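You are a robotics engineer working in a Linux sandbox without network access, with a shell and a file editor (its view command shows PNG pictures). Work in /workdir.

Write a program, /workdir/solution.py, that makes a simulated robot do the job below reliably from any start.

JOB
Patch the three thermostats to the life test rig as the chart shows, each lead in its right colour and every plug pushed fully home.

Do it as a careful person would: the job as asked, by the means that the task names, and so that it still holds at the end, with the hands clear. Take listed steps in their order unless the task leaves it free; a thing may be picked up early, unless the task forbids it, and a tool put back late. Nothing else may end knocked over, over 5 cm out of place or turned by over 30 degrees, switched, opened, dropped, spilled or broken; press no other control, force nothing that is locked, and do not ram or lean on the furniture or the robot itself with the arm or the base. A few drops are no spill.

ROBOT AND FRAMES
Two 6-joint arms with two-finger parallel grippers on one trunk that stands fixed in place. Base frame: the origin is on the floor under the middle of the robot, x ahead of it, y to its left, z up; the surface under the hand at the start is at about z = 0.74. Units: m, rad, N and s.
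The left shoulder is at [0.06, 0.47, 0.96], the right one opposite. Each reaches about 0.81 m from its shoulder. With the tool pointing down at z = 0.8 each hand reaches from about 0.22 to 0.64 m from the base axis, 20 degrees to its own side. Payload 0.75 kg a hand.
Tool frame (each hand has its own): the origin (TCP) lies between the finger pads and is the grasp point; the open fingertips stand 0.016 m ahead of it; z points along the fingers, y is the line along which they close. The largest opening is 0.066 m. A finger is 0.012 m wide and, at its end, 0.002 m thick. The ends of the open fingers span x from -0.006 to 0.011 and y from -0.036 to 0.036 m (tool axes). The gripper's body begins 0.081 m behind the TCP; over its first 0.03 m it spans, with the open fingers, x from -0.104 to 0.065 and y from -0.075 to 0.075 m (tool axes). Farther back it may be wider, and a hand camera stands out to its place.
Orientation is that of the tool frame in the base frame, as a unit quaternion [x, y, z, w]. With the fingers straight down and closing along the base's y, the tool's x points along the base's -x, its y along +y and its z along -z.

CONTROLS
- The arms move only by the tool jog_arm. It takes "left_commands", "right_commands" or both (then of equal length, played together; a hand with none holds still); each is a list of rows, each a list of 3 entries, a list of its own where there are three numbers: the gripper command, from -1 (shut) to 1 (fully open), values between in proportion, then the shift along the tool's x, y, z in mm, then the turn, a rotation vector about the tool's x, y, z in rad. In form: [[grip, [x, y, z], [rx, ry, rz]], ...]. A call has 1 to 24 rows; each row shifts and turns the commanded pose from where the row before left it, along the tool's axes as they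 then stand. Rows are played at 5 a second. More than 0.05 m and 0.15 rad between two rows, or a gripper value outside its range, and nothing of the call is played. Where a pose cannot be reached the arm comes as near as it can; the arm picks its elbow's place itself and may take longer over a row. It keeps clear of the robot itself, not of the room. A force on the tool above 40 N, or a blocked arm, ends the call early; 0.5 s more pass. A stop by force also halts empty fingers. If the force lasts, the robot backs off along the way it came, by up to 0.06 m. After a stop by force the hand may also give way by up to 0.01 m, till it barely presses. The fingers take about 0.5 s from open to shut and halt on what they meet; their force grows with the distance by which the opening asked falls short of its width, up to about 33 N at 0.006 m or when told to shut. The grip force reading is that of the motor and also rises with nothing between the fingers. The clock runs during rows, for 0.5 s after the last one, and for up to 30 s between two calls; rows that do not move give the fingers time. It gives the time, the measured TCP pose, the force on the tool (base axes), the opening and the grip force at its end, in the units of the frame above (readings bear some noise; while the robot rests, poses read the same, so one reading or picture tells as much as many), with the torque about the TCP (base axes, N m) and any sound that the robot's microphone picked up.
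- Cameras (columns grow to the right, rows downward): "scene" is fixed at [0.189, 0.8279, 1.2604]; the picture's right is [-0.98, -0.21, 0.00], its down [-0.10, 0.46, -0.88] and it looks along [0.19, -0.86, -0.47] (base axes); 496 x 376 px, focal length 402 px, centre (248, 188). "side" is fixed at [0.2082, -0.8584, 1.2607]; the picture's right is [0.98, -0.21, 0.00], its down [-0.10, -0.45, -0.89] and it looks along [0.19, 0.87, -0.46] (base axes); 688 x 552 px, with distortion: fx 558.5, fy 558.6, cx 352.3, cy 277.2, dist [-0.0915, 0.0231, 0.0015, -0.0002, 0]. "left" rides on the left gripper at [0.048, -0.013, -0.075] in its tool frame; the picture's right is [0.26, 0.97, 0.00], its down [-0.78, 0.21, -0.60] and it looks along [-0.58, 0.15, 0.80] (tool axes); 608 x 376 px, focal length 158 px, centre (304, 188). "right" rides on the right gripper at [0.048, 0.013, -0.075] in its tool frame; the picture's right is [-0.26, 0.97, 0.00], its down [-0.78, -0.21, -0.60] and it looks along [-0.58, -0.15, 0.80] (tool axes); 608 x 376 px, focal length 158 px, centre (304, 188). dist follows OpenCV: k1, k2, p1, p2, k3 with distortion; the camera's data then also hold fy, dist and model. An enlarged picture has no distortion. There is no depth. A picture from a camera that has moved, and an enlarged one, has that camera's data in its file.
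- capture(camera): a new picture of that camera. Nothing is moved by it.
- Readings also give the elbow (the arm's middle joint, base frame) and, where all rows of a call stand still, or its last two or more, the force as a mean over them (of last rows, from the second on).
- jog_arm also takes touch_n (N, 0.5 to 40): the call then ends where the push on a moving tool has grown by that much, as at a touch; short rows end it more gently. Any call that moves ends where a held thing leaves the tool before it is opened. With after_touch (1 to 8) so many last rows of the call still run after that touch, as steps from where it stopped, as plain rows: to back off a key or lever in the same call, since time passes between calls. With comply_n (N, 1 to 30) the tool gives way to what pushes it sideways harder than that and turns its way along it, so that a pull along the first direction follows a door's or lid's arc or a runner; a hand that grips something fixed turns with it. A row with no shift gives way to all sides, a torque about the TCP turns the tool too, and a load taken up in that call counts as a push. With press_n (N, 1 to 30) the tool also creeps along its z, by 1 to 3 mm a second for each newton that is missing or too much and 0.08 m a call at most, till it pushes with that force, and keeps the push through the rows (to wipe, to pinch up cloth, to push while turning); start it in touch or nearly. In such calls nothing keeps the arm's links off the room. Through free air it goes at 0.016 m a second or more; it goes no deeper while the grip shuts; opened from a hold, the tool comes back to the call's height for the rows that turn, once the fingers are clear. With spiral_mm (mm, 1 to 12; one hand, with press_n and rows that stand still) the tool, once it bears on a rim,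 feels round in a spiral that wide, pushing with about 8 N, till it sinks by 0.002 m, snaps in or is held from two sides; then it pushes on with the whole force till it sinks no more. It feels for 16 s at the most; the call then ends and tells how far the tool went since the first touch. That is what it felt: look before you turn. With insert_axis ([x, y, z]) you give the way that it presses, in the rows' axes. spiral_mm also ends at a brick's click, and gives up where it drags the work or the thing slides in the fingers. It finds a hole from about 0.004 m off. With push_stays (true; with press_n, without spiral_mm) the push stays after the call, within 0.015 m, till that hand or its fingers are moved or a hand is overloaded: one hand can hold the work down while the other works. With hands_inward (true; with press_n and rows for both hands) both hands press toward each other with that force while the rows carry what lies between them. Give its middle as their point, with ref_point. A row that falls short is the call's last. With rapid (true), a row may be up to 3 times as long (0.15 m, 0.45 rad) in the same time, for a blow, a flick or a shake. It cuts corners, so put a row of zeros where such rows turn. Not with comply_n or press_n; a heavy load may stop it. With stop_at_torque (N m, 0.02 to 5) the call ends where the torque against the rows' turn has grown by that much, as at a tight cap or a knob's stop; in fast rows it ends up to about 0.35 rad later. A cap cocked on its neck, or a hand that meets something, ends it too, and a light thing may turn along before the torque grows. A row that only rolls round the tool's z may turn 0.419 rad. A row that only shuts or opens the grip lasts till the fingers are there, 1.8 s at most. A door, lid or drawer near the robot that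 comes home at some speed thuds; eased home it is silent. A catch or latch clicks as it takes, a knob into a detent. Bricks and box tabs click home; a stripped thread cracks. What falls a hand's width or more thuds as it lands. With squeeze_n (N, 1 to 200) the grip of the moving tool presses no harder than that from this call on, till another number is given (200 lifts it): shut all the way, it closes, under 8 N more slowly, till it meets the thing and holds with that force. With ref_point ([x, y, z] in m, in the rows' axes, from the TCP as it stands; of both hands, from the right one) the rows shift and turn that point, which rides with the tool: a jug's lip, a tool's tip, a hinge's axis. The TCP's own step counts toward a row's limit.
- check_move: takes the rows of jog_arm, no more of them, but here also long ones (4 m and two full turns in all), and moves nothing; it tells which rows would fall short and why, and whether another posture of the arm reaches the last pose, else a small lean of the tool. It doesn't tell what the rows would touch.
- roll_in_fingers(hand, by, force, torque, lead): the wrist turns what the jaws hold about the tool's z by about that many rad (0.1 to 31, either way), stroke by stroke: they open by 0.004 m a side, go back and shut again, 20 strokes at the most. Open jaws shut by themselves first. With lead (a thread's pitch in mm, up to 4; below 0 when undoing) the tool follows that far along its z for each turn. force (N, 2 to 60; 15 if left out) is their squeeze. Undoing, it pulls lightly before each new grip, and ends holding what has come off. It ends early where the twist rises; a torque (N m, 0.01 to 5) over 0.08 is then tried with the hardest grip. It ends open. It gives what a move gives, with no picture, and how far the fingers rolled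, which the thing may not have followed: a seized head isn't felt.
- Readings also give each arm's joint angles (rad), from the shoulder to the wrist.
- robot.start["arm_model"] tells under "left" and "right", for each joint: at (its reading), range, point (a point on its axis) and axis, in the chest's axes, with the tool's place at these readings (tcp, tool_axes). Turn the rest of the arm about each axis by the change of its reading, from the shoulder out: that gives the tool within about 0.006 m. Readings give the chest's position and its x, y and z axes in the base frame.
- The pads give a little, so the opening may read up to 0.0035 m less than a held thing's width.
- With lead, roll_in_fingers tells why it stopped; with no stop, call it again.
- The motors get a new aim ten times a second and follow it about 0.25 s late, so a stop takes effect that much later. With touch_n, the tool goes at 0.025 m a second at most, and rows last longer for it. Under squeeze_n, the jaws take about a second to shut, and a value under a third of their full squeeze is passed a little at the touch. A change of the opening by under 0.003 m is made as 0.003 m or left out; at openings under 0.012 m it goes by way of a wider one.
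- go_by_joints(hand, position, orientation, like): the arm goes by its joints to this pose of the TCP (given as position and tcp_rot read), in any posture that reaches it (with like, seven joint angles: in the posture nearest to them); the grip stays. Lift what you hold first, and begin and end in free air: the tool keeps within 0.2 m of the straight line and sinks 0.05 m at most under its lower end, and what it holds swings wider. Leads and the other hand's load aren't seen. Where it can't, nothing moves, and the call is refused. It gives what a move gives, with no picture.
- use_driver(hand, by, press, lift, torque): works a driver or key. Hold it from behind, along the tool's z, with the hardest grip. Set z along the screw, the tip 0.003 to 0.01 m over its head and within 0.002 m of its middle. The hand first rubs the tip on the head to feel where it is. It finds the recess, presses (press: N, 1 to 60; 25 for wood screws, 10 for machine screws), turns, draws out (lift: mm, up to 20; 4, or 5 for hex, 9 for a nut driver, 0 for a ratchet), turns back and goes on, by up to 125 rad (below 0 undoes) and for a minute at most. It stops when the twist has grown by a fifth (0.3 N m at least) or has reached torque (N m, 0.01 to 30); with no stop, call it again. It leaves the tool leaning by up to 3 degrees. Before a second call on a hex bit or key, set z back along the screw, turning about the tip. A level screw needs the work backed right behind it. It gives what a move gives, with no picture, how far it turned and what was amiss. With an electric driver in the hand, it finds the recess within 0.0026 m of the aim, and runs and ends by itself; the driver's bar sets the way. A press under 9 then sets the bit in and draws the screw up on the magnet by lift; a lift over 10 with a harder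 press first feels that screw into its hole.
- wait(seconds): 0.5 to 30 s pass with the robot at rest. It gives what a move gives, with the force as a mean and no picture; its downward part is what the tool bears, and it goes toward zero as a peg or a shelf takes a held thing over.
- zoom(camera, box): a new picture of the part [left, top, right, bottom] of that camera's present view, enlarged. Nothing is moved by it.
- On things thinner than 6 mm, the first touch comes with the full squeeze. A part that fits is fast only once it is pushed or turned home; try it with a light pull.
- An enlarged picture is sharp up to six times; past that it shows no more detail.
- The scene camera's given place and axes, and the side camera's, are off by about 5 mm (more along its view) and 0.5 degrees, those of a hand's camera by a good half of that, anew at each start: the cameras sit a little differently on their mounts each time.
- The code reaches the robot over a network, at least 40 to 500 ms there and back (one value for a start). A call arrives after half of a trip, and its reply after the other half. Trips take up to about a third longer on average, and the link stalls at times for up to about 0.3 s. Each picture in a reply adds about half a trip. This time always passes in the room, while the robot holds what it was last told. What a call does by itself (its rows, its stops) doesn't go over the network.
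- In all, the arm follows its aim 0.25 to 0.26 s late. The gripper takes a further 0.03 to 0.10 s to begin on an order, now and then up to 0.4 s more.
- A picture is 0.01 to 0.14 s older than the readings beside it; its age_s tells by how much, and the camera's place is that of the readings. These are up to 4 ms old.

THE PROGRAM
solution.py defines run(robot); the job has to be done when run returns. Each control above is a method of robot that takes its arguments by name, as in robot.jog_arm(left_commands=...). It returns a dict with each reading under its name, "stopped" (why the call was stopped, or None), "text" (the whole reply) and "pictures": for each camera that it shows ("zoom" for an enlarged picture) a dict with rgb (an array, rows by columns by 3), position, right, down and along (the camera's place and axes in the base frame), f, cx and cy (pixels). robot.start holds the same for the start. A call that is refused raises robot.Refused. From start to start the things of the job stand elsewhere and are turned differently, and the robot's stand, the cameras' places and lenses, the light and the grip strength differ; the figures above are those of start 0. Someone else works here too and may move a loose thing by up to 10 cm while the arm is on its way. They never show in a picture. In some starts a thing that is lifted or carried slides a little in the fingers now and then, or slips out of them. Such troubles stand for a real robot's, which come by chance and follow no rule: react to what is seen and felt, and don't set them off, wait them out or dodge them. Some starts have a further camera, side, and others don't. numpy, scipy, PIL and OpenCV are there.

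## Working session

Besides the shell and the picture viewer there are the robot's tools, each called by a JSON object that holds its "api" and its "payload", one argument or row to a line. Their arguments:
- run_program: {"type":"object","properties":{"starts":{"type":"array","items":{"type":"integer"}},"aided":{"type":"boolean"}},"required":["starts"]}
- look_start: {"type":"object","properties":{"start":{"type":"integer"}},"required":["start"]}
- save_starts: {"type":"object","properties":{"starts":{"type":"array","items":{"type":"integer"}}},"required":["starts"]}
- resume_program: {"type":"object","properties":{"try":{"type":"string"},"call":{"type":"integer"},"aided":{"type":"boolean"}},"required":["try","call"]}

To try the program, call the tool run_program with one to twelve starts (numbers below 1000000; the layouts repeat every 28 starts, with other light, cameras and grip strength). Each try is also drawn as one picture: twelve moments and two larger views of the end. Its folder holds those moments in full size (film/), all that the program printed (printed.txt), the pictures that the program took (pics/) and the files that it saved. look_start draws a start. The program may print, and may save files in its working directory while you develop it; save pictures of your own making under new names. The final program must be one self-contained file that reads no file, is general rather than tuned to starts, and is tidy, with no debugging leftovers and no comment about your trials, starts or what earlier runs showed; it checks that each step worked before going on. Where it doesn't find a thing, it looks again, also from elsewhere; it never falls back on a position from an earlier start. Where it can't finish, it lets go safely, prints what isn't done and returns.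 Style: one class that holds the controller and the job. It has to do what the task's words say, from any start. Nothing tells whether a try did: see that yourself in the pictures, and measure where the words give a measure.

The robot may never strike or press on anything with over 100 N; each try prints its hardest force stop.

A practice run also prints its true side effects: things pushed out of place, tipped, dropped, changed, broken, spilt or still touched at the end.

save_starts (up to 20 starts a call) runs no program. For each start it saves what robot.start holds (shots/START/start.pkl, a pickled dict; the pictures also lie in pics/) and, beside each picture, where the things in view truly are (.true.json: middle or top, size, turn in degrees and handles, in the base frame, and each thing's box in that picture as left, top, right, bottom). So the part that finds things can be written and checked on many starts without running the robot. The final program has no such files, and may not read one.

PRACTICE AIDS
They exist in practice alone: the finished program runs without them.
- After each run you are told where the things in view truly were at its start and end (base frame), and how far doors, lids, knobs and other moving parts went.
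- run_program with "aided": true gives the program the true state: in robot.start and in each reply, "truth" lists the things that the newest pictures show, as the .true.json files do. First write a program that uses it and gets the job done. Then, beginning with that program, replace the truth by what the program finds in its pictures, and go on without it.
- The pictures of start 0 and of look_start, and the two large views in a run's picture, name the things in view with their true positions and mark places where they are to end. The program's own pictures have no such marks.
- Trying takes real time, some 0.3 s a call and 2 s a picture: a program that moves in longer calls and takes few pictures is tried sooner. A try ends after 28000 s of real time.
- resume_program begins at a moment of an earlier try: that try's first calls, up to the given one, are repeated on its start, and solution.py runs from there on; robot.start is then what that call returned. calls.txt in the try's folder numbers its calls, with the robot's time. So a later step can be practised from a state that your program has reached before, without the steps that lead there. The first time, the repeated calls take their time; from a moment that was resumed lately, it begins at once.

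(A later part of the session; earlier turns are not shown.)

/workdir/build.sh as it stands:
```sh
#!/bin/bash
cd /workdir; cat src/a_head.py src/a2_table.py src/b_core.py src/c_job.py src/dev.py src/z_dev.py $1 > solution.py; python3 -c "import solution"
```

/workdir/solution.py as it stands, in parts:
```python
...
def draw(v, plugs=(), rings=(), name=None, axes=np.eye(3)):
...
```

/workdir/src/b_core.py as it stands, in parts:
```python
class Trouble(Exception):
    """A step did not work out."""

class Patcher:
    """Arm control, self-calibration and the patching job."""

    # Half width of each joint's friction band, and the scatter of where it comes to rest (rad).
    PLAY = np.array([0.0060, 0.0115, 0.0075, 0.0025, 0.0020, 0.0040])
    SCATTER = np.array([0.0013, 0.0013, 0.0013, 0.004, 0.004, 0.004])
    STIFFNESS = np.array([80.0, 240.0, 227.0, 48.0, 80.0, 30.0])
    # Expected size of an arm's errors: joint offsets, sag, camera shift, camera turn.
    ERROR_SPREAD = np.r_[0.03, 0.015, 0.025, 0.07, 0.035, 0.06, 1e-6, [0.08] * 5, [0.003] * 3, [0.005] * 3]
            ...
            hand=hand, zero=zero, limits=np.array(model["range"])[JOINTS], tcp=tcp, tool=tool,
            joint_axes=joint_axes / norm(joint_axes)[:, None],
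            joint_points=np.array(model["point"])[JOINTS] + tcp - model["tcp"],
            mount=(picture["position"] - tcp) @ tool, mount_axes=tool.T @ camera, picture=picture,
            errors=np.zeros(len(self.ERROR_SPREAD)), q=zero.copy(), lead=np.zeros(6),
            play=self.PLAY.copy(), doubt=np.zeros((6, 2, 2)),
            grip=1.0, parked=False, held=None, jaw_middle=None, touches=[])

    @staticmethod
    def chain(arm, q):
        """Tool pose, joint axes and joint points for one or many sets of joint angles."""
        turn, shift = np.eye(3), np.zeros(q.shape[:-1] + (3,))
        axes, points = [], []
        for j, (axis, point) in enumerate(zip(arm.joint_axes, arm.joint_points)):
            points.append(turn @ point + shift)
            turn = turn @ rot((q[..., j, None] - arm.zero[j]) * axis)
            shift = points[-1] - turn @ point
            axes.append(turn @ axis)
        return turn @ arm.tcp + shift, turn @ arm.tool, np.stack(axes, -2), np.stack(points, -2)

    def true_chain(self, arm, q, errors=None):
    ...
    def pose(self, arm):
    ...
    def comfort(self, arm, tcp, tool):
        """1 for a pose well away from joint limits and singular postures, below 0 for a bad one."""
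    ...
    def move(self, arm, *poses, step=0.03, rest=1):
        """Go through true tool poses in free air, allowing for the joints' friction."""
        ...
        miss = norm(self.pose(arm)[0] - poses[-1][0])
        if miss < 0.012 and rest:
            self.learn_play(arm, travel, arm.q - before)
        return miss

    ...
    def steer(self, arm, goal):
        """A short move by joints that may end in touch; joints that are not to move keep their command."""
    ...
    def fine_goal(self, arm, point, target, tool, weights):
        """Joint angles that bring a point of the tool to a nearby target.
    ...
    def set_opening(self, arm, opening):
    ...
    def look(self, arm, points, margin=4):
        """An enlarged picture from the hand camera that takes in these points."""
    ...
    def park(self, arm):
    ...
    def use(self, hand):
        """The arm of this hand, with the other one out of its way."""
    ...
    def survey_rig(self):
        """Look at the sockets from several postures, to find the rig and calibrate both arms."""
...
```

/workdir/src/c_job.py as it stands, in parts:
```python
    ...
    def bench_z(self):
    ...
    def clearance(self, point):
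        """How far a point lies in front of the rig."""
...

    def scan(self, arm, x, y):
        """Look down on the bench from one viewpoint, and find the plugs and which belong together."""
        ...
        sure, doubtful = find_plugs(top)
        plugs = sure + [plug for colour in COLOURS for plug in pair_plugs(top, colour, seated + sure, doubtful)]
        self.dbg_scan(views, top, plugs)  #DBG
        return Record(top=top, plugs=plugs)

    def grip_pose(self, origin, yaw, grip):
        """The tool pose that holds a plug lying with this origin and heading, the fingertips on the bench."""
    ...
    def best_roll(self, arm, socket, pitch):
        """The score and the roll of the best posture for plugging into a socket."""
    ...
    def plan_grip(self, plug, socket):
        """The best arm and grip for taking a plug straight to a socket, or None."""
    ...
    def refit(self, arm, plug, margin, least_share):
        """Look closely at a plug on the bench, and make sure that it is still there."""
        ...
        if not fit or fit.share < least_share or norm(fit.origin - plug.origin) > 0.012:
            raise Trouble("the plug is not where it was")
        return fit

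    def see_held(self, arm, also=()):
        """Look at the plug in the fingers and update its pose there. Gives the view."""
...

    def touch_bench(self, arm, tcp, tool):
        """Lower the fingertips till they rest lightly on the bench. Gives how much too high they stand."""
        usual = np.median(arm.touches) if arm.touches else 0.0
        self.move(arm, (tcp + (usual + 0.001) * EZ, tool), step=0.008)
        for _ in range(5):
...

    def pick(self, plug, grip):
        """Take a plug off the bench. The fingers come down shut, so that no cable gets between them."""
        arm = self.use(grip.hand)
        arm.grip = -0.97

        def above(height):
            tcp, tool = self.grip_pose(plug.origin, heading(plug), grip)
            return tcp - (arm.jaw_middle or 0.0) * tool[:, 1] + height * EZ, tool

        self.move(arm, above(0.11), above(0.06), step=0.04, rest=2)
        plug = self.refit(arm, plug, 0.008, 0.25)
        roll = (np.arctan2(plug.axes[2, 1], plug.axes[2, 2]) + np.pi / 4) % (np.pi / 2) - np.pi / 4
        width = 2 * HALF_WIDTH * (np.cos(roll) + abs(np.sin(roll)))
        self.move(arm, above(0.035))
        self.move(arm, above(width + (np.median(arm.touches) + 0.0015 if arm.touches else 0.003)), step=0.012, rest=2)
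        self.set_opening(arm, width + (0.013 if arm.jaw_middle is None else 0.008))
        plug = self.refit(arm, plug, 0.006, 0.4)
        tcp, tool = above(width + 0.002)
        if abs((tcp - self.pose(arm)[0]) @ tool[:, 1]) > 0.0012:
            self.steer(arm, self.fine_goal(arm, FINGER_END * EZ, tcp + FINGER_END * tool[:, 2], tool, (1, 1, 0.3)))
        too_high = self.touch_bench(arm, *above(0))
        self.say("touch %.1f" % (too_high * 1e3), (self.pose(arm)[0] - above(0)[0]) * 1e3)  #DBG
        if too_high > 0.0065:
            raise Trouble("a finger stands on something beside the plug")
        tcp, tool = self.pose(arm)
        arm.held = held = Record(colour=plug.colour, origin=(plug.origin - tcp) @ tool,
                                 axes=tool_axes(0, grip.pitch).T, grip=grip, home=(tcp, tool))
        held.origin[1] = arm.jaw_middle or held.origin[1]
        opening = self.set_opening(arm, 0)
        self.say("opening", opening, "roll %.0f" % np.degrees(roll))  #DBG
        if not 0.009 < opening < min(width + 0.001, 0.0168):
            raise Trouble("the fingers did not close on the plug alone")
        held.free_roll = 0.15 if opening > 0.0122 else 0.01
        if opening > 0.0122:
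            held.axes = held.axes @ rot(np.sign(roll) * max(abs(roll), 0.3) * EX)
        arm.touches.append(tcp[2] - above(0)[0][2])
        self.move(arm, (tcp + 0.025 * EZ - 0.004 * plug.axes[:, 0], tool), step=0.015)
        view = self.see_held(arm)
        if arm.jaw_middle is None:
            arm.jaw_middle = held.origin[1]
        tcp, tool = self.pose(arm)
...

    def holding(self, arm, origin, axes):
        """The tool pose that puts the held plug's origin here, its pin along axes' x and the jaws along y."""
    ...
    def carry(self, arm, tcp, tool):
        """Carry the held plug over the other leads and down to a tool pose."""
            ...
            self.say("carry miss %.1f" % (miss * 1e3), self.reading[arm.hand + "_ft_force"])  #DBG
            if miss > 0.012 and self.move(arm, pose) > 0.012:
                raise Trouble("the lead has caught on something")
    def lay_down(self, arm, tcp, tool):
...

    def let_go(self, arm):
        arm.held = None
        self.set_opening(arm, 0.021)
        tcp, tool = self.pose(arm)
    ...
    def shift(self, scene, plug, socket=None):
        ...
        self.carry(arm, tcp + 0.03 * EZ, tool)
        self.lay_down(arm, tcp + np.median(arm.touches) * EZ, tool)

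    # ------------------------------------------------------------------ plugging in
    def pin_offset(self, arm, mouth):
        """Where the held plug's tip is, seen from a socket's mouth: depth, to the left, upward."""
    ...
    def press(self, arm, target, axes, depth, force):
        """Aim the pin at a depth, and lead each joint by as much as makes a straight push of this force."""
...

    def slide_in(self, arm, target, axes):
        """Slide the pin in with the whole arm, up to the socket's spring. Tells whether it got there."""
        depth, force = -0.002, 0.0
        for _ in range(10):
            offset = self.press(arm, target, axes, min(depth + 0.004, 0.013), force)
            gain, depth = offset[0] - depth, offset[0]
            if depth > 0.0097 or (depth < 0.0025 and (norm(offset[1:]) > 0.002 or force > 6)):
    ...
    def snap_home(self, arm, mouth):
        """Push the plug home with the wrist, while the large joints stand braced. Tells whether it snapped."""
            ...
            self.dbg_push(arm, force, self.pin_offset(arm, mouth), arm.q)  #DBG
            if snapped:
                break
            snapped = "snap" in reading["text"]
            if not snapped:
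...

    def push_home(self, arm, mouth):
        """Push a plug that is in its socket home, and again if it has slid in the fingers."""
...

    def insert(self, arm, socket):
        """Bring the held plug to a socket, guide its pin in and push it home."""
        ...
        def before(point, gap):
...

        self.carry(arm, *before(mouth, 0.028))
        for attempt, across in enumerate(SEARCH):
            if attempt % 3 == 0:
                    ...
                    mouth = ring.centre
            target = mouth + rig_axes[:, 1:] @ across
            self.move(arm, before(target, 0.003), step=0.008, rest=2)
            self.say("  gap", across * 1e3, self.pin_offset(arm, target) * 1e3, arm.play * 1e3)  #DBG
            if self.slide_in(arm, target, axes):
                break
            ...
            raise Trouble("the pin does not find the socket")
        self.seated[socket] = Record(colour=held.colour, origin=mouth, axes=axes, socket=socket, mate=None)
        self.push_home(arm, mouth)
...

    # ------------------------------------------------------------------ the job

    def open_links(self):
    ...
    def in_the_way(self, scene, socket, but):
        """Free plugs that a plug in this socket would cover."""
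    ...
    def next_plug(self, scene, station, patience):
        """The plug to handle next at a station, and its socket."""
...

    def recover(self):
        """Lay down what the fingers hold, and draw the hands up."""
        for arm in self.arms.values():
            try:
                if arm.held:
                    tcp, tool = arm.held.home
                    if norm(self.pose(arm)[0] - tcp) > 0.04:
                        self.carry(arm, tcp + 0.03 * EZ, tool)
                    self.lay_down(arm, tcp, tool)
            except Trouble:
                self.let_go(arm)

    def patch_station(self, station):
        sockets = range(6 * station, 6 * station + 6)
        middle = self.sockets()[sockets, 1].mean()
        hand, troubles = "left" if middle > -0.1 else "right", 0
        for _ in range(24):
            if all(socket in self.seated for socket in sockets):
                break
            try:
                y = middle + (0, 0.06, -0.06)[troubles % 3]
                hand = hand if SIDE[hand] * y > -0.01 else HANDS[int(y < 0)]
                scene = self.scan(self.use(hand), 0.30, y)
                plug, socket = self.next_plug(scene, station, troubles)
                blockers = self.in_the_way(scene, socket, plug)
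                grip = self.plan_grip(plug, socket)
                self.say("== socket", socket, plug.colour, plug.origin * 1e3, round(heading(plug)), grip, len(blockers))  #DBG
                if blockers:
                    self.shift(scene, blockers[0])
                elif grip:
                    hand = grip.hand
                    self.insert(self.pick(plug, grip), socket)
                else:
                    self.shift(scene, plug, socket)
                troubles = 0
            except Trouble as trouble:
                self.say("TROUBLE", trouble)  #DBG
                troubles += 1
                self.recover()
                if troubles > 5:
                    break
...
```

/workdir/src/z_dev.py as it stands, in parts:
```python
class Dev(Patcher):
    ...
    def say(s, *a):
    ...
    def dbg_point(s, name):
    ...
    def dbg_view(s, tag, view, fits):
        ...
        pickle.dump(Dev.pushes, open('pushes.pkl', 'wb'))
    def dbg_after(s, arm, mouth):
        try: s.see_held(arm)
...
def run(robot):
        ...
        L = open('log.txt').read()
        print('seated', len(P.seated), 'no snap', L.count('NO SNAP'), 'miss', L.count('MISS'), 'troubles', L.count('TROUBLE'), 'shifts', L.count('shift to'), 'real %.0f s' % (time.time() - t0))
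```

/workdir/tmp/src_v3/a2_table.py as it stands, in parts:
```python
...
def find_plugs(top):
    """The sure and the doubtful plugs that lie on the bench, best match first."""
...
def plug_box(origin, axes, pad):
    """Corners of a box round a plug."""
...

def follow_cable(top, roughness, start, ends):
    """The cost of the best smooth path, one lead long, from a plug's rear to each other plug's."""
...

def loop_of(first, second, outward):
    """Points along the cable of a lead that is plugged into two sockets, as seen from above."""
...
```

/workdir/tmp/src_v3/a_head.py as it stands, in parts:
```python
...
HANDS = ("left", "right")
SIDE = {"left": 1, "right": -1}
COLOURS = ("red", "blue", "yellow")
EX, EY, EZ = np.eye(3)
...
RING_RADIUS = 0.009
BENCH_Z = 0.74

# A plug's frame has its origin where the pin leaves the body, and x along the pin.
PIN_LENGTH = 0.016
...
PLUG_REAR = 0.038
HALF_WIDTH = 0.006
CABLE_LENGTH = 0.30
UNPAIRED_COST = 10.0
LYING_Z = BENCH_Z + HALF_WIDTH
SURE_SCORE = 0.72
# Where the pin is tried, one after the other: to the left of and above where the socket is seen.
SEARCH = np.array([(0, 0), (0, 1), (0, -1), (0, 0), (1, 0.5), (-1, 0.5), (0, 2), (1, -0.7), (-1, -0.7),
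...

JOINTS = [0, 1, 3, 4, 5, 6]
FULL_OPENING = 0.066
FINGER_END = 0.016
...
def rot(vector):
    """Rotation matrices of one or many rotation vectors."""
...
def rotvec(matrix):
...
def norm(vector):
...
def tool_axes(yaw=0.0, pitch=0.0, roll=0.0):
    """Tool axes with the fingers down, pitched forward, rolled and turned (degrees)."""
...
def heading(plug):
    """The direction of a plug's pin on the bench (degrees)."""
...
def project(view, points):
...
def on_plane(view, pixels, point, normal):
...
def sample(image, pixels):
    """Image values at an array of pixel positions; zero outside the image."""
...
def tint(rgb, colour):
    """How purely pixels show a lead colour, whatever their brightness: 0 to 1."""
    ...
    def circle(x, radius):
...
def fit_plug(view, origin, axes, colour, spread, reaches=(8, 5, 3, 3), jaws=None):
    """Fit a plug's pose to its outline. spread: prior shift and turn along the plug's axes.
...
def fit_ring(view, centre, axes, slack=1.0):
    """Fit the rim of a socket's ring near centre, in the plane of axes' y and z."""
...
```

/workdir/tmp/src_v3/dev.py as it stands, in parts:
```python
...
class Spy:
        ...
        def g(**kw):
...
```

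View /workdir/tmp/a.png

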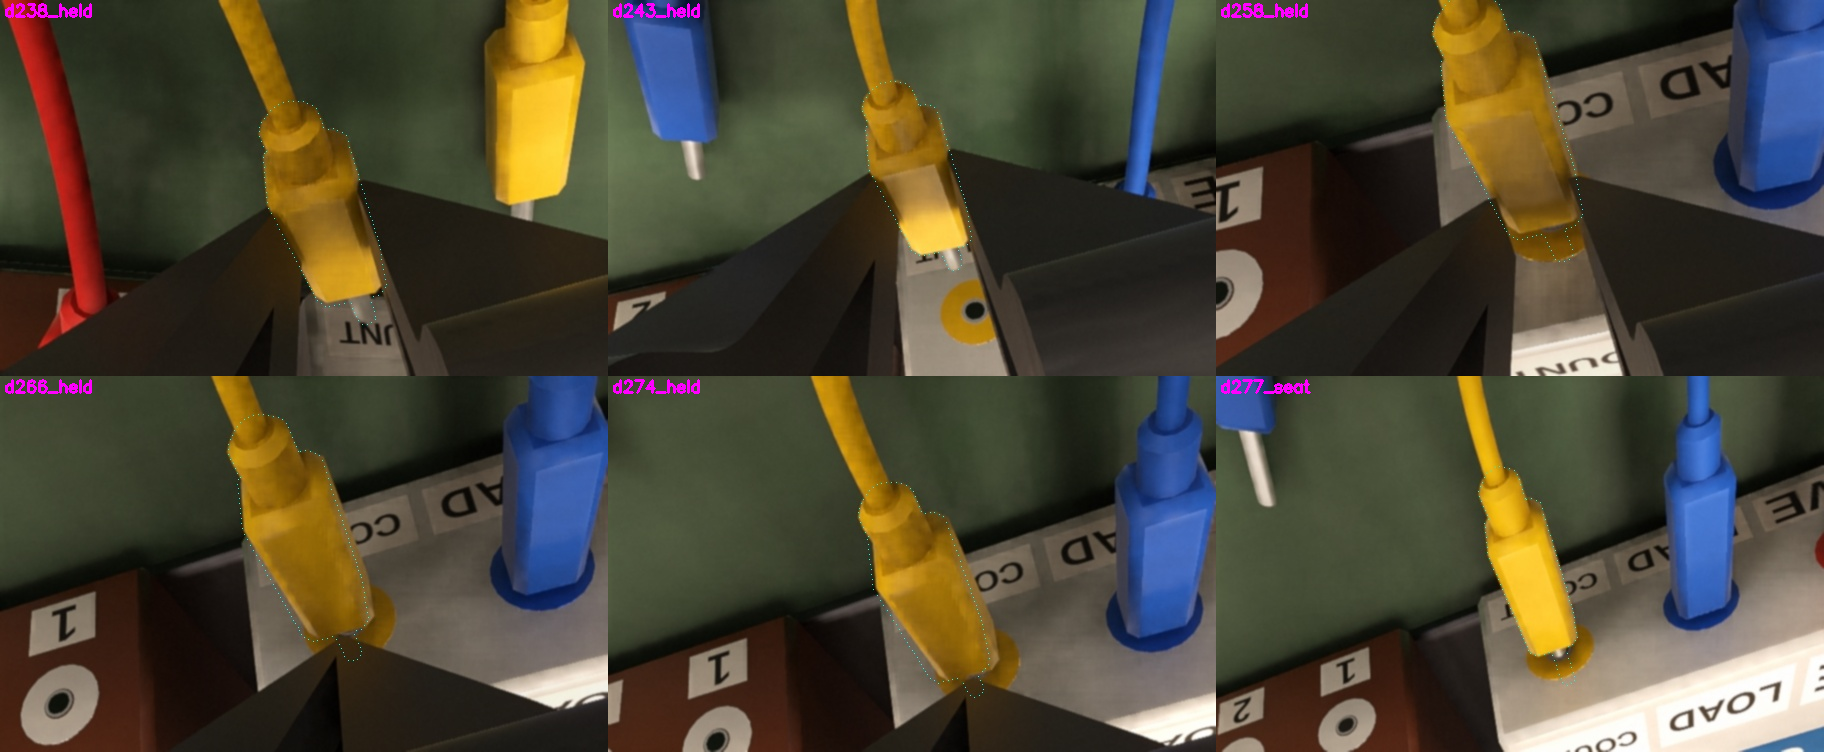

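```bash
cd /workdir; cat > tmp/st.py <<'EOF'
import sys,re,glob,numpy as np
np.set_printoptions(precision=2,suppress=True)
rows=[]
for f in sum([glob.glob(f'/workdir/runs/{r}_start*/log.txt') for r in sys.argv[1:]],[]):
    cur=None
    for l in open(f):
        V=[[float(x) for x in g.split()] for g in re.findall(r'\[([-0-9. ]+)\]',l)]
        if '== socket' in l: side=1 if ' left ' in l else -1; s=int(l.split()[3])
        if ' gap ' in l: cur=dict(side=side,s=s,ac=V[0],g=V[1],p=[],ok=1); rows.append(cur)
        if ' push ' in l and cur: cur['p'].append(V[0])
        if 'MISS' in l: cur['ok']=0
for name,sel in (('mid',lambda r:6<=r['s']<12),('outer',lambda r:not 6<=r['s']<12)):
    R=[r for r in rows if sel(r)]
    if not R: continue
    G=np.array([[r['g'][0],r['g'][1]*r['side'],r['g'][2]] for r in R]); P=np.array([[r['p'][0][0],r['p'][0][1]*r['side'],r['p'][0][2]] for r in R])
    ok=np.array([r['ok'] for r in R],bool); A=P[:,1:]+np.array([[r['ac'][0]*r['side'],r['ac'][1]] for r in R])
    print(name,len(R),'ok',ok.sum(),'G',G.mean(0),G.std(0),'P',P.mean(0),P.std(0)); print('  ok at',A[ok].mean(0),A[ok].std(0),'miss at',A[~ok].mean(0),A[~ok].std(0))
    for lo,hi in ((-9,-1.2),(-1.2,-.6),(-.6,0),(0,.6),(.6,1.2),(1.2,9)):
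        print('  ',lo,hi,'lat %d/%d'%(ok[(A[:,0]>=lo)&(A[:,0]<hi)].sum(),((A[:,0]>=lo)&(A[:,0]<hi)).sum()),'up %d/%d'%(ok[(A[:,1]>=lo)&(A[:,1]<hi)].sum(),((A[:,1]>=lo)&(A[:,1]<hi)).sum()))
EOF
python3 tmp/st.py 018
```

```text
mid 65 ok 34 G [-3.43 -0.13 -0.3 ] [0.95 0.93 1.14] P [ 0.71 -0.92 -0.39] [0.68 0.83 0.56]
  ok at [-0.5   0.19] [0.7  0.72] miss at [-1.35 -0.38] [0.84 0.76]
   -9 -1.2 lat 5/24 up 0/3
   -1.2 -0.6 lat 11/16 up 6/15
   -0.6 0 lat 10/16 up 9/20
   0 0.6 lat 5/6 up 6/10
   0.6 1.2 lat 2/2 up 10/12
   1.2 9 lat 1/1 up 3/5
```

```bash
cd /workdir; python3 - <<'EOF'
p='src/a_head.py'; s=open(p).read()
a=s.index('# Where the pin is tried'); b=s.index('JOINTS = [')
s=s[:a]+'''# Where the pin is tried, one after the other: to the left of and above the first aim.
SEARCH = np.array([(0, 0), (0, 0.7), (0, -0.8), (0, 0), (1, 0.3), (-1, 0.3), (0, 1.6), (1, -0.7), (-1, -0.7),
                   (0, -1.8), (2, 0), (-2, 0)]) / 1000
HOME_GAP = 0.002

'''+s[b:]
s=s.replace('''BENCH_Z = 0.74
''','''BENCH_Z = 0.74
BENCH_DEPTH = 0.285
''')
open(p,'w').write(s)

p='src/a2_table.py'; s=open(p).read()
a=s.index('def follow_cable'); b=s.index('def loop_of')
s=s[:a]+'''def share_in_colour(view, origin, axes, xs, ys, z, colours):
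    """How much of a patch, given in a plug's frame, shows one of these colours."""
    points = np.array([(x, y, z) for x in xs for y in ys]) @ np.swapaxes(axes, -1, -2) + origin[..., None, :]
    rgb = sample(view.image, project(view, points)[None])[0]
    return np.any([tint(rgb, colour) > 0.5 for colour in colours], 0).mean(-1)


def covered(view, plug, back):
    """Whether another lead lies on a plug where the fingers take it, or ahead of that."""
    others = [colour for colour in COLOURS if colour != plug.colour]
    return share_in_colour(view, plug.origin, rot(np.radians(heading(plug)) * EZ), np.linspace(-back - 0.008, 0.004, 25),
                           (-0.003, 0, 0.003), HALF_WIDTH, others) > 0.04


def hemmed_in(view, plug, back, width):
    """Whether anything lies beside a plug, where the fingers would close."""
    ys = np.outer([1, -1], width / 2 + np.arange(0.003, 0.0091, 0.001)).ravel()
    return share_in_colour(view, plug.origin, rot(np.radians(heading(plug)) * EZ), np.linspace(-0.009, 0.009, 13) - back,
                           ys, -0.002, COLOURS) > 0.02


def cable_roughness(top, colour):
    """For each pixel, the cost of leading a cable of this colour through it; less where it may be hidden."""
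    masks = {c: cv2.GaussianBlur((tint(top.image, c) > 0.4).astype(np.float32), (0, 0), 0.001 / top.cell)
             for c in COLOURS}
    hidden = np.clip(sum(masks[c] for c in COLOURS if c != colour) + ~top.seen, 0, 1)
    return (np.clip(1 - 1.15 * masks[colour], 0, 1) * (1 - 0.7 * hidden)).astype(np.float32)


def cable_start(top, plug):
    """Where a plug's cable begins in a top view, and its course there, as complex numbers."""
    at, behind = project(top, plug.origin - np.outer([PLUG_REAR, PLUG_REAR + 0.005], plug.axes[:, 0])) @ [1, 1j]
    return at * top.cell, (behind - at) / abs(behind - at)


def cable_trails(top, roughness, plug, most):
    """Follow a plug's cable step by step. Yields the length, and the likely trails with their courses and costs."""
    step, turns = 0.004, np.linspace(-0.4, 0.4, 9)
    trails, course = (np.array([value]) for value in cable_start(top, plug))
    trails, cost = trails[:, None], np.zeros(1)
    for length in np.arange(step, most, step):
        course = (course[:, None] * np.exp(1j * turns)).ravel()
        place = np.repeat(trails[:, -1], len(turns)) + step * course
        pixels = np.c_[place.real, place.imag] / top.cell
        cost = (cost[:, None] + 2.5 * turns ** 2).ravel() + 1 - sample(1 - roughness, pixels[None])[0]
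        order = np.argsort(cost)
        cells = np.round(np.c_[place.real / 0.002, place.imag / 0.002, np.angle(course) / 0.2]) @ [1e6, 1e2, 1]
        keep = order[np.sort(np.unique(cells[order], return_index=True)[1])[:900]]
        trails, course, cost = np.c_[trails[keep // len(turns)], place[keep]], course[keep], cost[keep]
        yield length, trails, course, cost


def cable_behind(top, plug, length):
    """Points along the first stretch of a plug's cable."""
    *_, (_, trails, _, _) = cable_trails(top, cable_roughness(top, plug.colour), plug, length)
    return on_plane(top, np.c_[trails[0].real, trails[0].imag] / top.cell, LYING_Z * EZ, EZ)


def follow_cable(top, roughness, start, ends):
    """The cost of the best smooth path, one lead long, from a plug's rear to each other plug's."""
    best, goals = np.full(len(ends), np.inf), [cable_start(top, end) for end in ends]
    for length, trails, course, cost in cable_trails(top, roughness, start, CABLE_LENGTH + 0.09):
        for k, (end, (at, outward)) in enumerate(zip(ends, goals)):
            raised = (start.socket is not None) + (end.socket is not None)
            stretch = (length - CABLE_LENGTH - 0.015 * raised) / (0.015 + 0.012 * raised)
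            total = cost + np.abs((trails[:, -1] - at) / 0.004) ** 2 + 2 * np.abs(course + outward) ** 2 + stretch ** 2
            best[k] = min(best[k], total.min())
    return best


def pair_plugs(top, colour, plugs, doubtful, guessing):
    """Trace the cables of one colour, and give each plug its mate. Gives the doubtful plugs that are mates.

    With guessing, plugs that are left over count as mates even where their cable cannot be traced.
    """
    plugs, doubtful = ([plug for plug in group if plug.colour == colour][:most]
                       for group, most in ((plugs, 8), (doubtful, 14)))
    roughness, count, ends = cable_roughness(top, colour), len(plugs), plugs + doubtful
    costs = np.array([follow_cable(top, roughness, plug, ends) for plug in plugs]).reshape(count, len(ends))
    costs[:, :count] = np.minimum(costs[:, :count], costs[:, :count].T)
    costs[:, count:] += [2 * UNPAIRED_COST * (SURE_SCORE - plug.score) for plug in doubtful]
    for a, b in np.ndindex(costs.shape):
        apart = norm(ends[a].origin - ends[b].origin)
        if guessing and b < count and apart < CABLE_LENGTH:
            costs[a, b] = min(costs[a, b], UNPAIRED_COST * (1.6 + apart))
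        for seated, free in ((ends[a], ends[b]), (ends[b], ends[a])):
            if seated.socket is not None:
                costs[a, b] += UNPAIRED_COST * (2 * (free.socket is not None) + any(
                    norm(free.origin - stranger) < 0.009 for stranger in seated.strangers))

    def pairings(rest):
        if not rest:
            yield 0.0, []
            return
        for cost, pairs in pairings(rest[1:]):
            yield cost + UNPAIRED_COST, pairs
        for other in rest[1:]:
            if costs[rest[0], other] < 2 * UNPAIRED_COST:
                for cost, pairs in pairings([k for k in rest[1:] if k != other]):
                    yield cost + costs[rest[0], other], pairs + [(rest[0], other)]

    def join(a, b, margin):
        ends[a].mate, ends[b].mate = ends[b], ends[a]
        ends[a].margin = ends[b].margin = margin
        ends[a].cost = ends[b].cost = costs[a, b]  #DBG

    ranked = sorted(pairings(list(range(count))))
    for a, b in ranked[0][1]:
        join(a, b, next(cost for cost, pairs in ranked if (a, b) not in pairs) - ranked[0][0])
    for a, b in sorted(np.ndindex(costs.shape), key=lambda pair: costs[pair]):
        if b >= count and not ends[a].mate and not ends[b].mate and costs[a, b] < 2 * UNPAIRED_COST:
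            join(a, b, 2 * UNPAIRED_COST - costs[a, b])
    return [plug for plug in doubtful if plug.mate]


'''+s[b:]
open(p,'w').write(s)

p='src/b_core.py'; s=open(p).read()
s=s.replace('''class Patcher:''','''class Covered(Trouble):
    """Another lead lies on the plug that was to be taken."""


class Patcher:''')
s=s.replace('''        if miss < 0.012 and rest:''','''        if miss > 0.009: self.say("  far", miss * 1e3, travel * 1e3, (goal - arm.q) * 1e3, arm.lead * 1e3, arm.q, self.reading["text"][:120].replace("\\n", " "))  #DBG
        if miss < 0.02 and rest:''')
open(p,'w').write(s)

p='src/c_job.py'; s=open(p).read()
s=s.replace('def scan(self, arm, x, y):','def scan(self, arm, x, y, guessing):')
s=s.replace('''        plugs = sure + [plug for colour in COLOURS for plug in pair_plugs(top, colour, seated + sure, doubtful)]''',
'''        plugs = sure + [plug for colour in COLOURS
                        for plug in pair_plugs(top, colour, seated + sure, doubtful, guessing)]''')
# pick
a=s.index('    def pick(self'); b=s.index('    def holding(self')
s=s[:a]+'''    def pick(self, plug, grip):
        """Take a plug off the bench. The fingers come down shut, so that no cable gets between them."""
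        arm = self.use(grip.hand)
        arm.grip = -0.97

        def above(height):
            tcp, tool = self.grip_pose(plug.origin, heading(plug), grip)
            return tcp - (arm.jaw_middle or 0.0) * tool[:, 1] + height * EZ, tool

        self.move(arm, above(0.11), above(0.06), step=0.04, rest=2)
        plug, view = self.refit(arm, plug, 0.014, 0.25)
        if covered(view, plug, grip.back):
            grip.back = 0.012
            if covered(view, plug, grip.back):
                raise Covered("another lead lies on the plug")
        roll = (np.arctan2(plug.axes[2, 1], plug.axes[2, 2]) + np.pi / 4) % (np.pi / 2) - np.pi / 4
        width = 2 * HALF_WIDTH * (np.cos(roll) + abs(np.sin(roll)))
        tight = hemmed_in(view, plug, grip.back, width)
        usual = np.median(arm.touches) if arm.touches else 0.0015
        self.move(arm, above(0.035))
        self.move(arm, above(width + usual + 0.0015), step=0.012, rest=2)
        self.set_opening(arm, width + (0.013 if arm.jaw_middle is None else 0.008))
        plug = self.refit(arm, plug, 0.006, 0.4)[0]
        tcp, tool = above(width + 0.002)
        if abs((tcp - self.pose(arm)[0]) @ tool[:, 1]) > 0.0012:
            self.steer(arm, self.fine_goal(arm, FINGER_END * EZ, tcp + FINGER_END * tool[:, 2], tool, (1, 1, 0.3)))
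        if tight:
            # The fingers close in above the cables beside the plug, and then slide down its sides.
            self.move(arm, above(usual + 0.005), step=0.008)
            self.set_opening(arm, width + 0.001)
        too_high = self.touch_bench(arm, *above(0))
        self.say("touch %.1f" % (too_high * 1e3), (self.pose(arm)[0] - above(0)[0]) * 1e3, "TIGHT" * tight, grip.back)  #DBG
        if too_high > 0.0065:
            raise Trouble("a finger stands on something beside the plug")
        tcp, tool = self.pose(arm)
        arm.held = held = Record(colour=plug.colour, origin=(plug.origin - tcp) @ tool,
                                 axes=tool_axes(0, grip.pitch).T, grip=grip, home=(tcp, tool))
        held.origin[1] = arm.jaw_middle or held.origin[1]
        opening = self.set_opening(arm, 0)
        self.say("opening", opening, "roll %.0f" % np.degrees(roll))  #DBG
        if not 0.009 < opening < min(width + 0.001, 0.0168):
            raise Trouble("the fingers did not close on the plug alone")
        held.free_roll = 0.15 if opening > 0.0122 else 0.01
        if opening > 0.0122:
            held.axes = held.axes @ rot(np.sign(roll) * max(abs(roll), 0.3) * EX)
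        if not tight:
            arm.touches.append(tcp[2] - above(0)[0][2])
        self.move(arm, (tcp + 0.025 * EZ - 0.004 * plug.axes[:, 0], tool), step=0.015)
        view = self.see_held(arm)
        if arm.jaw_middle is None:
            arm.jaw_middle = held.origin[1]
        tcp, tool = self.pose(arm)
        if covered(view, Record(colour=held.colour, origin=tcp + tool @ held.origin, axes=tool @ held.axes),
                   grip.back - 0.005):
            raise Covered("another lead lies on the plug")
        return arm

'''+s[b:]
s=s.replace('''            raise Trouble("the plug is not where it was")
        return fit
''','''            raise Trouble("the plug is not where it was")
        return fit, view
''')
s=s.replace('''            if miss > 0.012 and self.move(arm, pose) > 0.012:''','''            if miss > 0.012 and self.move(arm, pose) > 0.022:''')
s=s.replace('''        self.lay_down(arm, tcp + np.median(arm.touches) * EZ, tool)
''','''        self.lay_down(arm, tcp + self.touch_height(arm) * EZ, tool)

    def cable_pose(self, point, course, height):
        """The tool pose that holds a cable which runs this way to its plug."""
        tool = tool_axes(np.degrees(np.arctan((course[1] / (course[0] or 1e-9)))), 10)
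        return np.r_[point[:2], self.bench_z() + 0.001 + height] - FINGER_END * tool[:, 2], tool

    def plan_pull(self, scene, plug):
        """An arm, a free spot on a plug's cable, and where to pull it so that the plug comes to lie clear."""
        top, cable, options = scene.top, cable_behind(scene.top, plug, 0.16), []
        others = [colour for colour in COLOURS if colour != plug.colour]
        turns, lengths = (grid.ravel() for grid in np.meshgrid(np.radians(np.arange(-90, 91, 15)),
                                                               np.arange(0.03, 0.15, 0.01)))
        for k in range(4, len(cable) - 5, 2):
            course = (cable[k - 2] - cable[k + 2]) / norm(cable[k - 2] - cable[k + 2])
            axes, xs = np.array([course, np.cross(EZ, course), EZ]).T, np.linspace(-0.009, 0.009, 7)
            crowding = (share_in_colour(top, cable[k], axes, xs, np.outer([1, -1], [6, 8, 10]).ravel() / 1000, 0, COLOURS)
                        + 1 - share_in_colour(top, cable[k], axes, xs, [0], 0, [plug.colour]))
            ways = -rot(turns[:, None] * EZ) @ course
            goals, tether, rears = cable[k] + ways * lengths[:, None], norm(cable[0] - cable[k]), cable[0]
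            for part in np.linspace(0.1, 1, 10):
                hands = cable[k] + part * (goals - cable[k])
                rears = hands + (rears - hands) * np.minimum(tether / norm(rears - hands), 1)[:, None]
            ahead = (rears - goals) / norm(rears - goals)[:, None]
            frames = rot(np.arctan2(ahead[:, 1], ahead[:, 0])[:, None] * EZ)
            patch = (rears, frames, np.linspace(0, 0.06, 21), np.linspace(-0.015, 0.015, 11), 0)
            costs = (10 * share_in_colour(top, *patch, others) + 3 * share_in_colour(top, *patch, [plug.colour])
                     + 3 * crowding + 2 * lengths + 0.008 * k + 0.2 * np.abs(turns) - 0.3 * ahead[:, 0]
                     + 10 * np.clip(0.025 - norm(rears - cable[0]), 0, None))
            depth = self.clearance(goals)
            possible = (depth > 0.06) & (depth < BENCH_DEPTH) & (self.clearance(cable[k]) > 0.04)
            if plug.mate and plug.mate.socket is not None:
                anchor = plug.mate.origin - PLUG_REAR * plug.mate.axes[:, 0]
                possible &= norm(goals - anchor) < CABLE_LENGTH - 0.004 * k - 0.045
            options += [(costs[n], cable[k], course, goals[n], ahead[n]) for n in np.flatnonzero(possible)]
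        for cost, point, course, goal, ahead in sorted(options, key=lambda option: option[0])[:150]:
            for hand in sorted(HANDS, key=lambda hand: -SIDE[hand] * point[1]):
                poses = self.cable_pose(point, course, 0), self.cable_pose(goal, course, 0.01)
                if (min(SIDE[hand] * point[1], SIDE[hand] * goal[1]) > -0.08
                        and all(self.comfort(self.arms[hand], *pose) > 0 for pose in poses)):
                    self.dbg_pull(top, cable, point, goal, ahead, cost)  #DBG
                    return hand, point, course, goal
        raise Trouble("the lead cannot be pulled clear")

    def pull_clear(self, scene, plug):
        """Draw a plug out from under other leads by its cable."""
        hand, point, course, goal = self.plan_pull(scene, plug)
        arm = self.use(hand)
        arm.grip, across = -0.97, np.cross(EZ, course)
        self.move(arm, self.cable_pose(point, course, 0.11), self.cable_pose(point, course, 0.05), step=0.04, rest=2)
        point = np.r_[point[:2], self.bench_z() + 0.003]
        view = self.look(arm, plug_box(point, np.eye(3), 0.015))
        offsets = np.arange(-0.012, 0.0121, 0.0005)
        strip = point + offsets[:, None, None] * across + np.linspace(-0.005, 0.005, 5)[:, None] * course
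        shown = np.convolve((tint(sample(view.image, project(view, strip)), plug.colour) > 0.5).mean(1), np.ones(8) / 8, "same")
        self.dbg_cable(view, strip, shown, offsets)  #DBG
        if shown.max() < 0.5:
            raise Trouble("the cable is not where it was")
        point = point + across * offsets[np.argmax(shown - 15 * np.abs(offsets))]
        self.set_opening(arm, 0.013)
        self.move(arm, self.cable_pose(point, course, 0.02), step=0.02)
        self.touch_bench(arm, *self.cable_pose(point, course, 0))
        opening = self.set_opening(arm, 0.001)
        self.say("cable opening", opening)  #DBG
        tcp, tool = self.pose(arm)
        try:
            if not 0.0015 < opening < 0.006:
                raise Trouble("the fingers did not close on the cable alone")
            shift = np.r_[(goal - point)[:2], 0]
            self.move(arm, (tcp + 0.009 * EZ + 0.15 * shift, tool), (tcp + 0.009 * EZ + 0.9 * shift, tool),
                      (tcp + 0.004 * EZ + shift, tool), step=0.01)
        finally:
            self.let_go(arm, 0.013)
''')
s=s.replace('''    def let_go(self, arm):
        arm.held = None
        self.set_opening(arm, 0.021)''','''    def let_go(self, arm, opening=0.021):
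        arm.held = None
        self.set_opening(arm, opening)''')
s=s.replace('''    def touch_bench(self, arm, tcp, tool):
        """Lower the fingertips till they rest lightly on the bench. Gives how much too high they stand."""
        usual = np.median(arm.touches) if arm.touches else 0.0
''','''    @staticmethod
    def touch_height(arm):
        """How far above its reckoned height the hand usually meets the bench."""
        return np.median(arm.touches[-5:] + [0.002])

    def touch_bench(self, arm, tcp, tool):
        """Lower the fingertips till they rest lightly on the bench. Gives how much too high they stand."""
        usual = self.touch_height(arm)
''')
s=s.replace("usual = np.median(arm.touches) if arm.touches else 0.0015","usual = self.touch_height(arm)")
# pushing home
a=s.index('    def push_home(self'); b=s.index('    def insert(self')
s=s[:a]+s[b:]
s=s.replace('''            if snapped:
                break
            snapped = "snap" in reading["text"]''','''            if snapped or reading[arm.hand + "_opening"] < 0.009:
                break
            snapped = "snap" in reading["text"]''')
s=s.replace('def insert(self, arm, socket):','def insert(self, arm, socket, strangers):')
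s=s.replace('''        self.carry(arm, *before(mouth, 0.028))
''','''        # On touching, the hand sinks a little and slides away from its shoulder; the aim allows for that.
        outward = (mouth - arm.joint_points[0]) @ rig_axes
        allowance = np.array([-0.0015 * outward[1] / norm(outward), 0.0008])
        self.carry(arm, *before(mouth, 0.028))
''')
s=s.replace("target = mouth + rig_axes[:, 1:] @ across","target = mouth + rig_axes[:, 1:] @ (allowance + across)")
s=s.replace('self.say("  gap", across * 1e3,','self.say("  gap", (allowance + across) * 1e3,')
s=s.replace('''            offset = self.press(arm, target, axes, min(depth + 0.004, 0.013), force)
''','''            offset = self.press(arm, target if depth < 0.004 else mouth, axes, min(depth + 0.004, 0.013), force)
''')
s=s.replace('def slide_in(self, arm, target, axes):','def slide_in(self, arm, mouth, target, axes):')
s=s.replace('depth, force = -0.002, 0.0','depth, force = max(self.pin_offset(arm, mouth)[0], -0.002), 0.0')
s=s.replace('if self.slide_in(arm, target, axes):','if self.slide_in(arm, mouth, target, axes):')
a=s.index('        self.seated[socket] = Record('); b=s.index('    # ------------------------------------------------------------------ the job')
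s=s[:a]+'''        self.seated[socket] = Record(colour=held.colour, origin=mouth, axes=axes, socket=socket, mate=None,
                                     strangers=strangers, home=False)
        self.seated[socket].home = self.snap_home(arm, mouth)
        self.say("NO SNAP" * (not self.seated[socket].home))  #DBG
        self.let_go(arm)
        self.make_sure(arm, socket)

    def see_seated(self, arm, socket):
        """The pose of the plug in a socket and how far it stands out, or None; forgets it if the socket is empty."""
        plug = self.seated[socket]
        view = self.look(arm, plug_box(plug.origin, plug.axes, 0.012))
        fits = [fit_plug(view, plug.origin - gap * plug.axes[:, 0], plug.axes, plug.colour,
                         (0.004, 0.001, 0.0005, 0.3, 0.03, 0.03), (14, 9, 6, 4, 3)) for gap in (0, 0.005, 0.01)]
        fit = max(filter(None, fits), key=lambda fit: fit.share, default=None)
        self.dbg_view("seat", view, [fit])  #DBG
        if fit and fit.share > 0.4:
            fit.gap = (plug.origin - fit.origin) @ plug.axes[:, 0]
            return fit
        ring = fit_ring(view, plug.origin, self.rig_axes(), slack=0.05)
        if ring and ring.share > 0.85:
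            del self.seated[socket]
            raise Trouble("the plug has come out of its socket")
        return None

    def seat_pose(self, arm, socket, origin, lift):
        """The tool pose that holds a plug with this origin in its socket, the fingers drawn back by lift."""
        tool = self.rig_axes() @ tool_axes(0, 14, self.best_roll(arm, socket, 14)[1])
        middle = origin - 0.019 * self.rig_axes()[:, 0]
        return middle - (0.007 + lift) * tool[:, 2] - (arm.jaw_middle or 0.0) * tool[:, 1], tool

    def push_again(self, arm, socket, fit):
        """Take a fresh, deep grip on a plug that stands out of its socket, and push it home."""
        rig_axes, plug = self.rig_axes(), self.seated[socket]
        self.set_opening(arm, 0.022)
        for lift in (0.04, 0.018, 0):
            self.move(arm, self.seat_pose(arm, socket, fit.origin, lift), step=0.012)
        tcp, tool = self.pose(arm)
        axes = np.array([rig_axes[:, 0], tool[:, 1], np.cross(rig_axes[:, 0], tool[:, 1])]).T
        arm.held = Record(colour=plug.colour, origin=(fit.origin - tcp) @ tool, axes=tool_axes(0, 14).T,
                          free_roll=0.01, grip=Record(pitch=14), home=None)
        try:
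            if 0.009 < self.set_opening(arm, 0) < 0.0172:
                mouth = fit.origin + fit.gap * rig_axes[:, 0]
                if fit.gap > 0.006:
                    self.slide_in(arm, mouth, mouth, rot(rotvec(axes)))
                plug.home = self.snap_home(arm, mouth)
        finally:
            self.let_go(arm)

    def make_sure(self, arm, socket):
        """Look at the plug in a socket, and push it again while it stands out."""
        plug = self.seated[socket]
        for attempt in range(5):
            fit = self.see_seated(arm, socket)
            self.say("GAP", fit and fit.gap)  #DBG
            if fit:
                plug.home = fit.gap < (HOME_GAP + 0.0007 if plug.home else HOME_GAP)
            if plug.home:
                break
            if fit:
                self.push_again(arm, socket, fit)
            else:
                tcp, tool = self.seat_pose(arm, socket, plug.origin, 0.05)
                self.move(arm, (tcp + 0.015 * (-1) ** attempt * EY, tool), rest=2)

'''+s[b:]
# the job
a=s.index('    def recover(self')
s=s[:a]+'''    def recover(self):
        """Lay down what the fingers hold, and draw the hands up."""
        for arm in self.arms.values():
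            try:
                if arm.held and self.reading[arm.hand + "_opening"] > 0.006:
                    tcp, tool = arm.held.home
                    if norm(self.pose(arm)[0] - tcp) > 0.04:
                        self.carry(arm, tcp + 0.03 * EZ, tool)
                    self.lay_down(arm, tcp, tool)
            except Trouble:
                pass
            if arm.held:
                self.let_go(arm)

    def step(self, scene, station, troubles):
        """Do the next thing at a station: plug in a plug, or make way for that."""
        plug, socket = self.next_plug(scene, station, troubles)
        blockers = self.in_the_way(scene, socket, plug)
        grip = self.plan_grip(plug, socket)
        self.say("== socket", socket, plug.colour, plug.origin * 1e3, round(heading(plug)), grip, len(blockers))  #DBG
        taken = blockers[0] if blockers else plug
        try:
            if plug.mate.socket is None and troubles < 2 and covered(scene.top, plug.mate, 0.012):
                self.pull_clear(scene, plug.mate)
            elif troubles % 3 == 2:
                self.pull_clear(scene, taken)
            elif blockers or not grip:
                self.shift(scene, taken, None if blockers else socket)
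            else:
                strangers = [other.origin for other in scene.plugs if other.colour == plug.colour and other.mate
                             and other.margin > 6 and other is not plug and other is not plug.mate]
                self.insert(self.pick(plug, grip), socket, strangers)
        except Covered:
            self.say("COVERED")  #DBG
            self.recover()
            self.pull_clear(scene, taken)

    def patch_station(self, station):
        sockets = range(6 * station, 6 * station + 6)
        middle = self.sockets()[sockets, 1].mean()
        troubles = 0
        for _ in range(36):
            done = sum(socket in self.seated for socket in sockets)
            if done == len(sockets) or troubles > 9:
                break
            y = middle + (0, 0.06, -0.06)[troubles % 3]
            hands = [hand for hand in HANDS if SIDE[hand] * y > -0.03]
            try:
                arm = self.use(min(hands, key=lambda hand: self.arms[hand].parked))
                self.step(self.scan(arm, 0.30, y, troubles > 1), station, troubles)
                troubles = 0 if sum(socket in self.seated for socket in sockets) > done else troubles + (troubles % 3 == 2)
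            except Trouble as trouble:
                self.say("TROUBLE", trouble)  #DBG
                troubles += 1
                self.recover()

    def inspect(self):
        """Look at every seated plug once more."""
        for socket in sorted(self.seated):
            origin = self.seated[socket].origin
            arm = self.use("left" if origin[1] > 0 else "right")
            try:
                if arm.parked:
                    self.move(arm, self.seat_pose(arm, socket, origin, 0.10))
                self.move(arm, self.seat_pose(arm, socket, origin, 0.055), rest=2)
                self.make_sure(arm, socket)
            except Trouble as trouble:
                self.say("TROUBLE", trouble)  #DBG
                self.recover()

    def do_job(self):
        self.survey_rig()
        self.dbg_point("survey")  #DBG
        for station in (0, 2, 1):
            self.patch_station(station)
            self.dbg_point("station%d" % station)  #DBG
        self.inspect()
        for arm in self.arms.values():
            self.park(arm)
'''
open(p,'w').write(s)

p='src/z_dev.py'; s=open(p).read()
s=s.replace('''    def dbg_after(''','''    def dbg_pull(s, top, cable, point, goal, ahead, cost):
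        im = draw(top); P = lambda p: tuple(int(x) for x in project(top, p))
        for c in cable: cv2.circle(im, P(c), 0, (255, 255, 255), 1)
        cv2.arrowedLine(im, P(point), P(goal), (255, 0, 255), 1); cv2.line(im, P(goal), P(goal + ahead * .07), (255, 255, 0), 1)
        cv2.imwrite('d%03d_pull.jpg' % s.robot.n, im); s.say('PULL', point * 1e3, goal * 1e3, '%.2f' % cost)
    def dbg_cable(s, view, strip, shown, offsets):
        im = draw(view)
        for u in project(view, strip[::4].reshape(-1, 3)): cv2.circle(im, tuple(int(x) for x in u), 0, (255, 255, 255), 1)
        cv2.imwrite('d%03d_cable.jpg' % s.robot.n, im); s.say('cable at', offsets[shown.argmax()] * 1e3, shown.max())
    def dbg_after(''')
s=s.replace("print('seated', len(P.seated),","print('seated', len(P.seated), 'home', sum(p.home for p in P.seated.values()), 'pulls', L.count('PULL'),")
open(p,'w').write(s)
EOF
./build.sh; cat > tmp/t2.py <<'EOF'
import sys; sys.path.insert(0,'/workdir')
from solution import *
import solution as S, os
os.chdir('/workdir/tmp')
k=0
for run,n,col in (('018_start2',216,'red'),('013_start21',423,'yellow'),('013_start13',478,'yellow'),('018_start13',333,'blue')):
    d=f'/workdir/runs/{run}/'
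    top,seated,rig=pickle.load(open(d+f'd{n}_top.pkl','rb')); top.image=top.image.astype(np.float32)
    _,st=pickle.load(open(d+f'cp_{n}.pkl','rb')); P=Dev.__new__(Dev); P.__dict__.update(st); P.robot=Record(n=k)
    for p in P.seated.values(): p.mate=None; p.strangers=[]
    se=[P.seated[s] for l in P.open_links() for s in l.sockets if s in P.seated]
    t=time.time(); sure,dbt=find_plugs(top); plugs=sure+[p for c in COLOURS for p in pair_plugs(top,c,se+sure,dbt,True)]; t1=time.time()-t
    for p in plugs:
        if covered(top,p,.012) or (p.colour==col and abs(p.origin[1]-top.origin[1])<.1):
            t=time.time(); P.robot.n=k
            try: r=P.plan_pull(Record(top=top,plugs=plugs),p); k+=1
            except Trouble as e: r=e
            print(run,p.colour,p.origin*1e3,covered(top,p,.018),covered(top,p,.012),hemmed_in(top,p,.018,.012),bool(p.mate),r if isinstance(r,Exception) else r[0],'%.1f %.1f s'%(t1,time.time()-t))
EOF
rm -f tmp/d0*_pull.jpg; python3 tmp/t2.py; python3 tmp/mont.py tmp/a.png 4 0.7 tmp/d0*_pull.jpg
```

```text
018_start2 red [399.68 -75.80 746.00] False False True True right 1.8 0.1 s
018_start2 red [402.86 -37.32 746.00] True True True True right 1.8 0.1 s
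013_start21 yellow [ 428.61 -357.55  746.00] True True False True right 1.5 0.1 s
013_start21 yellow [ 431.65 -314.01  746.00] True True False True right 1.5 0.1 s
018_start13 blue [356.68 -36.83 746.00] True True True True right 2.0 0.1 s
018_start13 blue [432.32 -91.81 746.00] False False False True right 2.0 0.1 s
```

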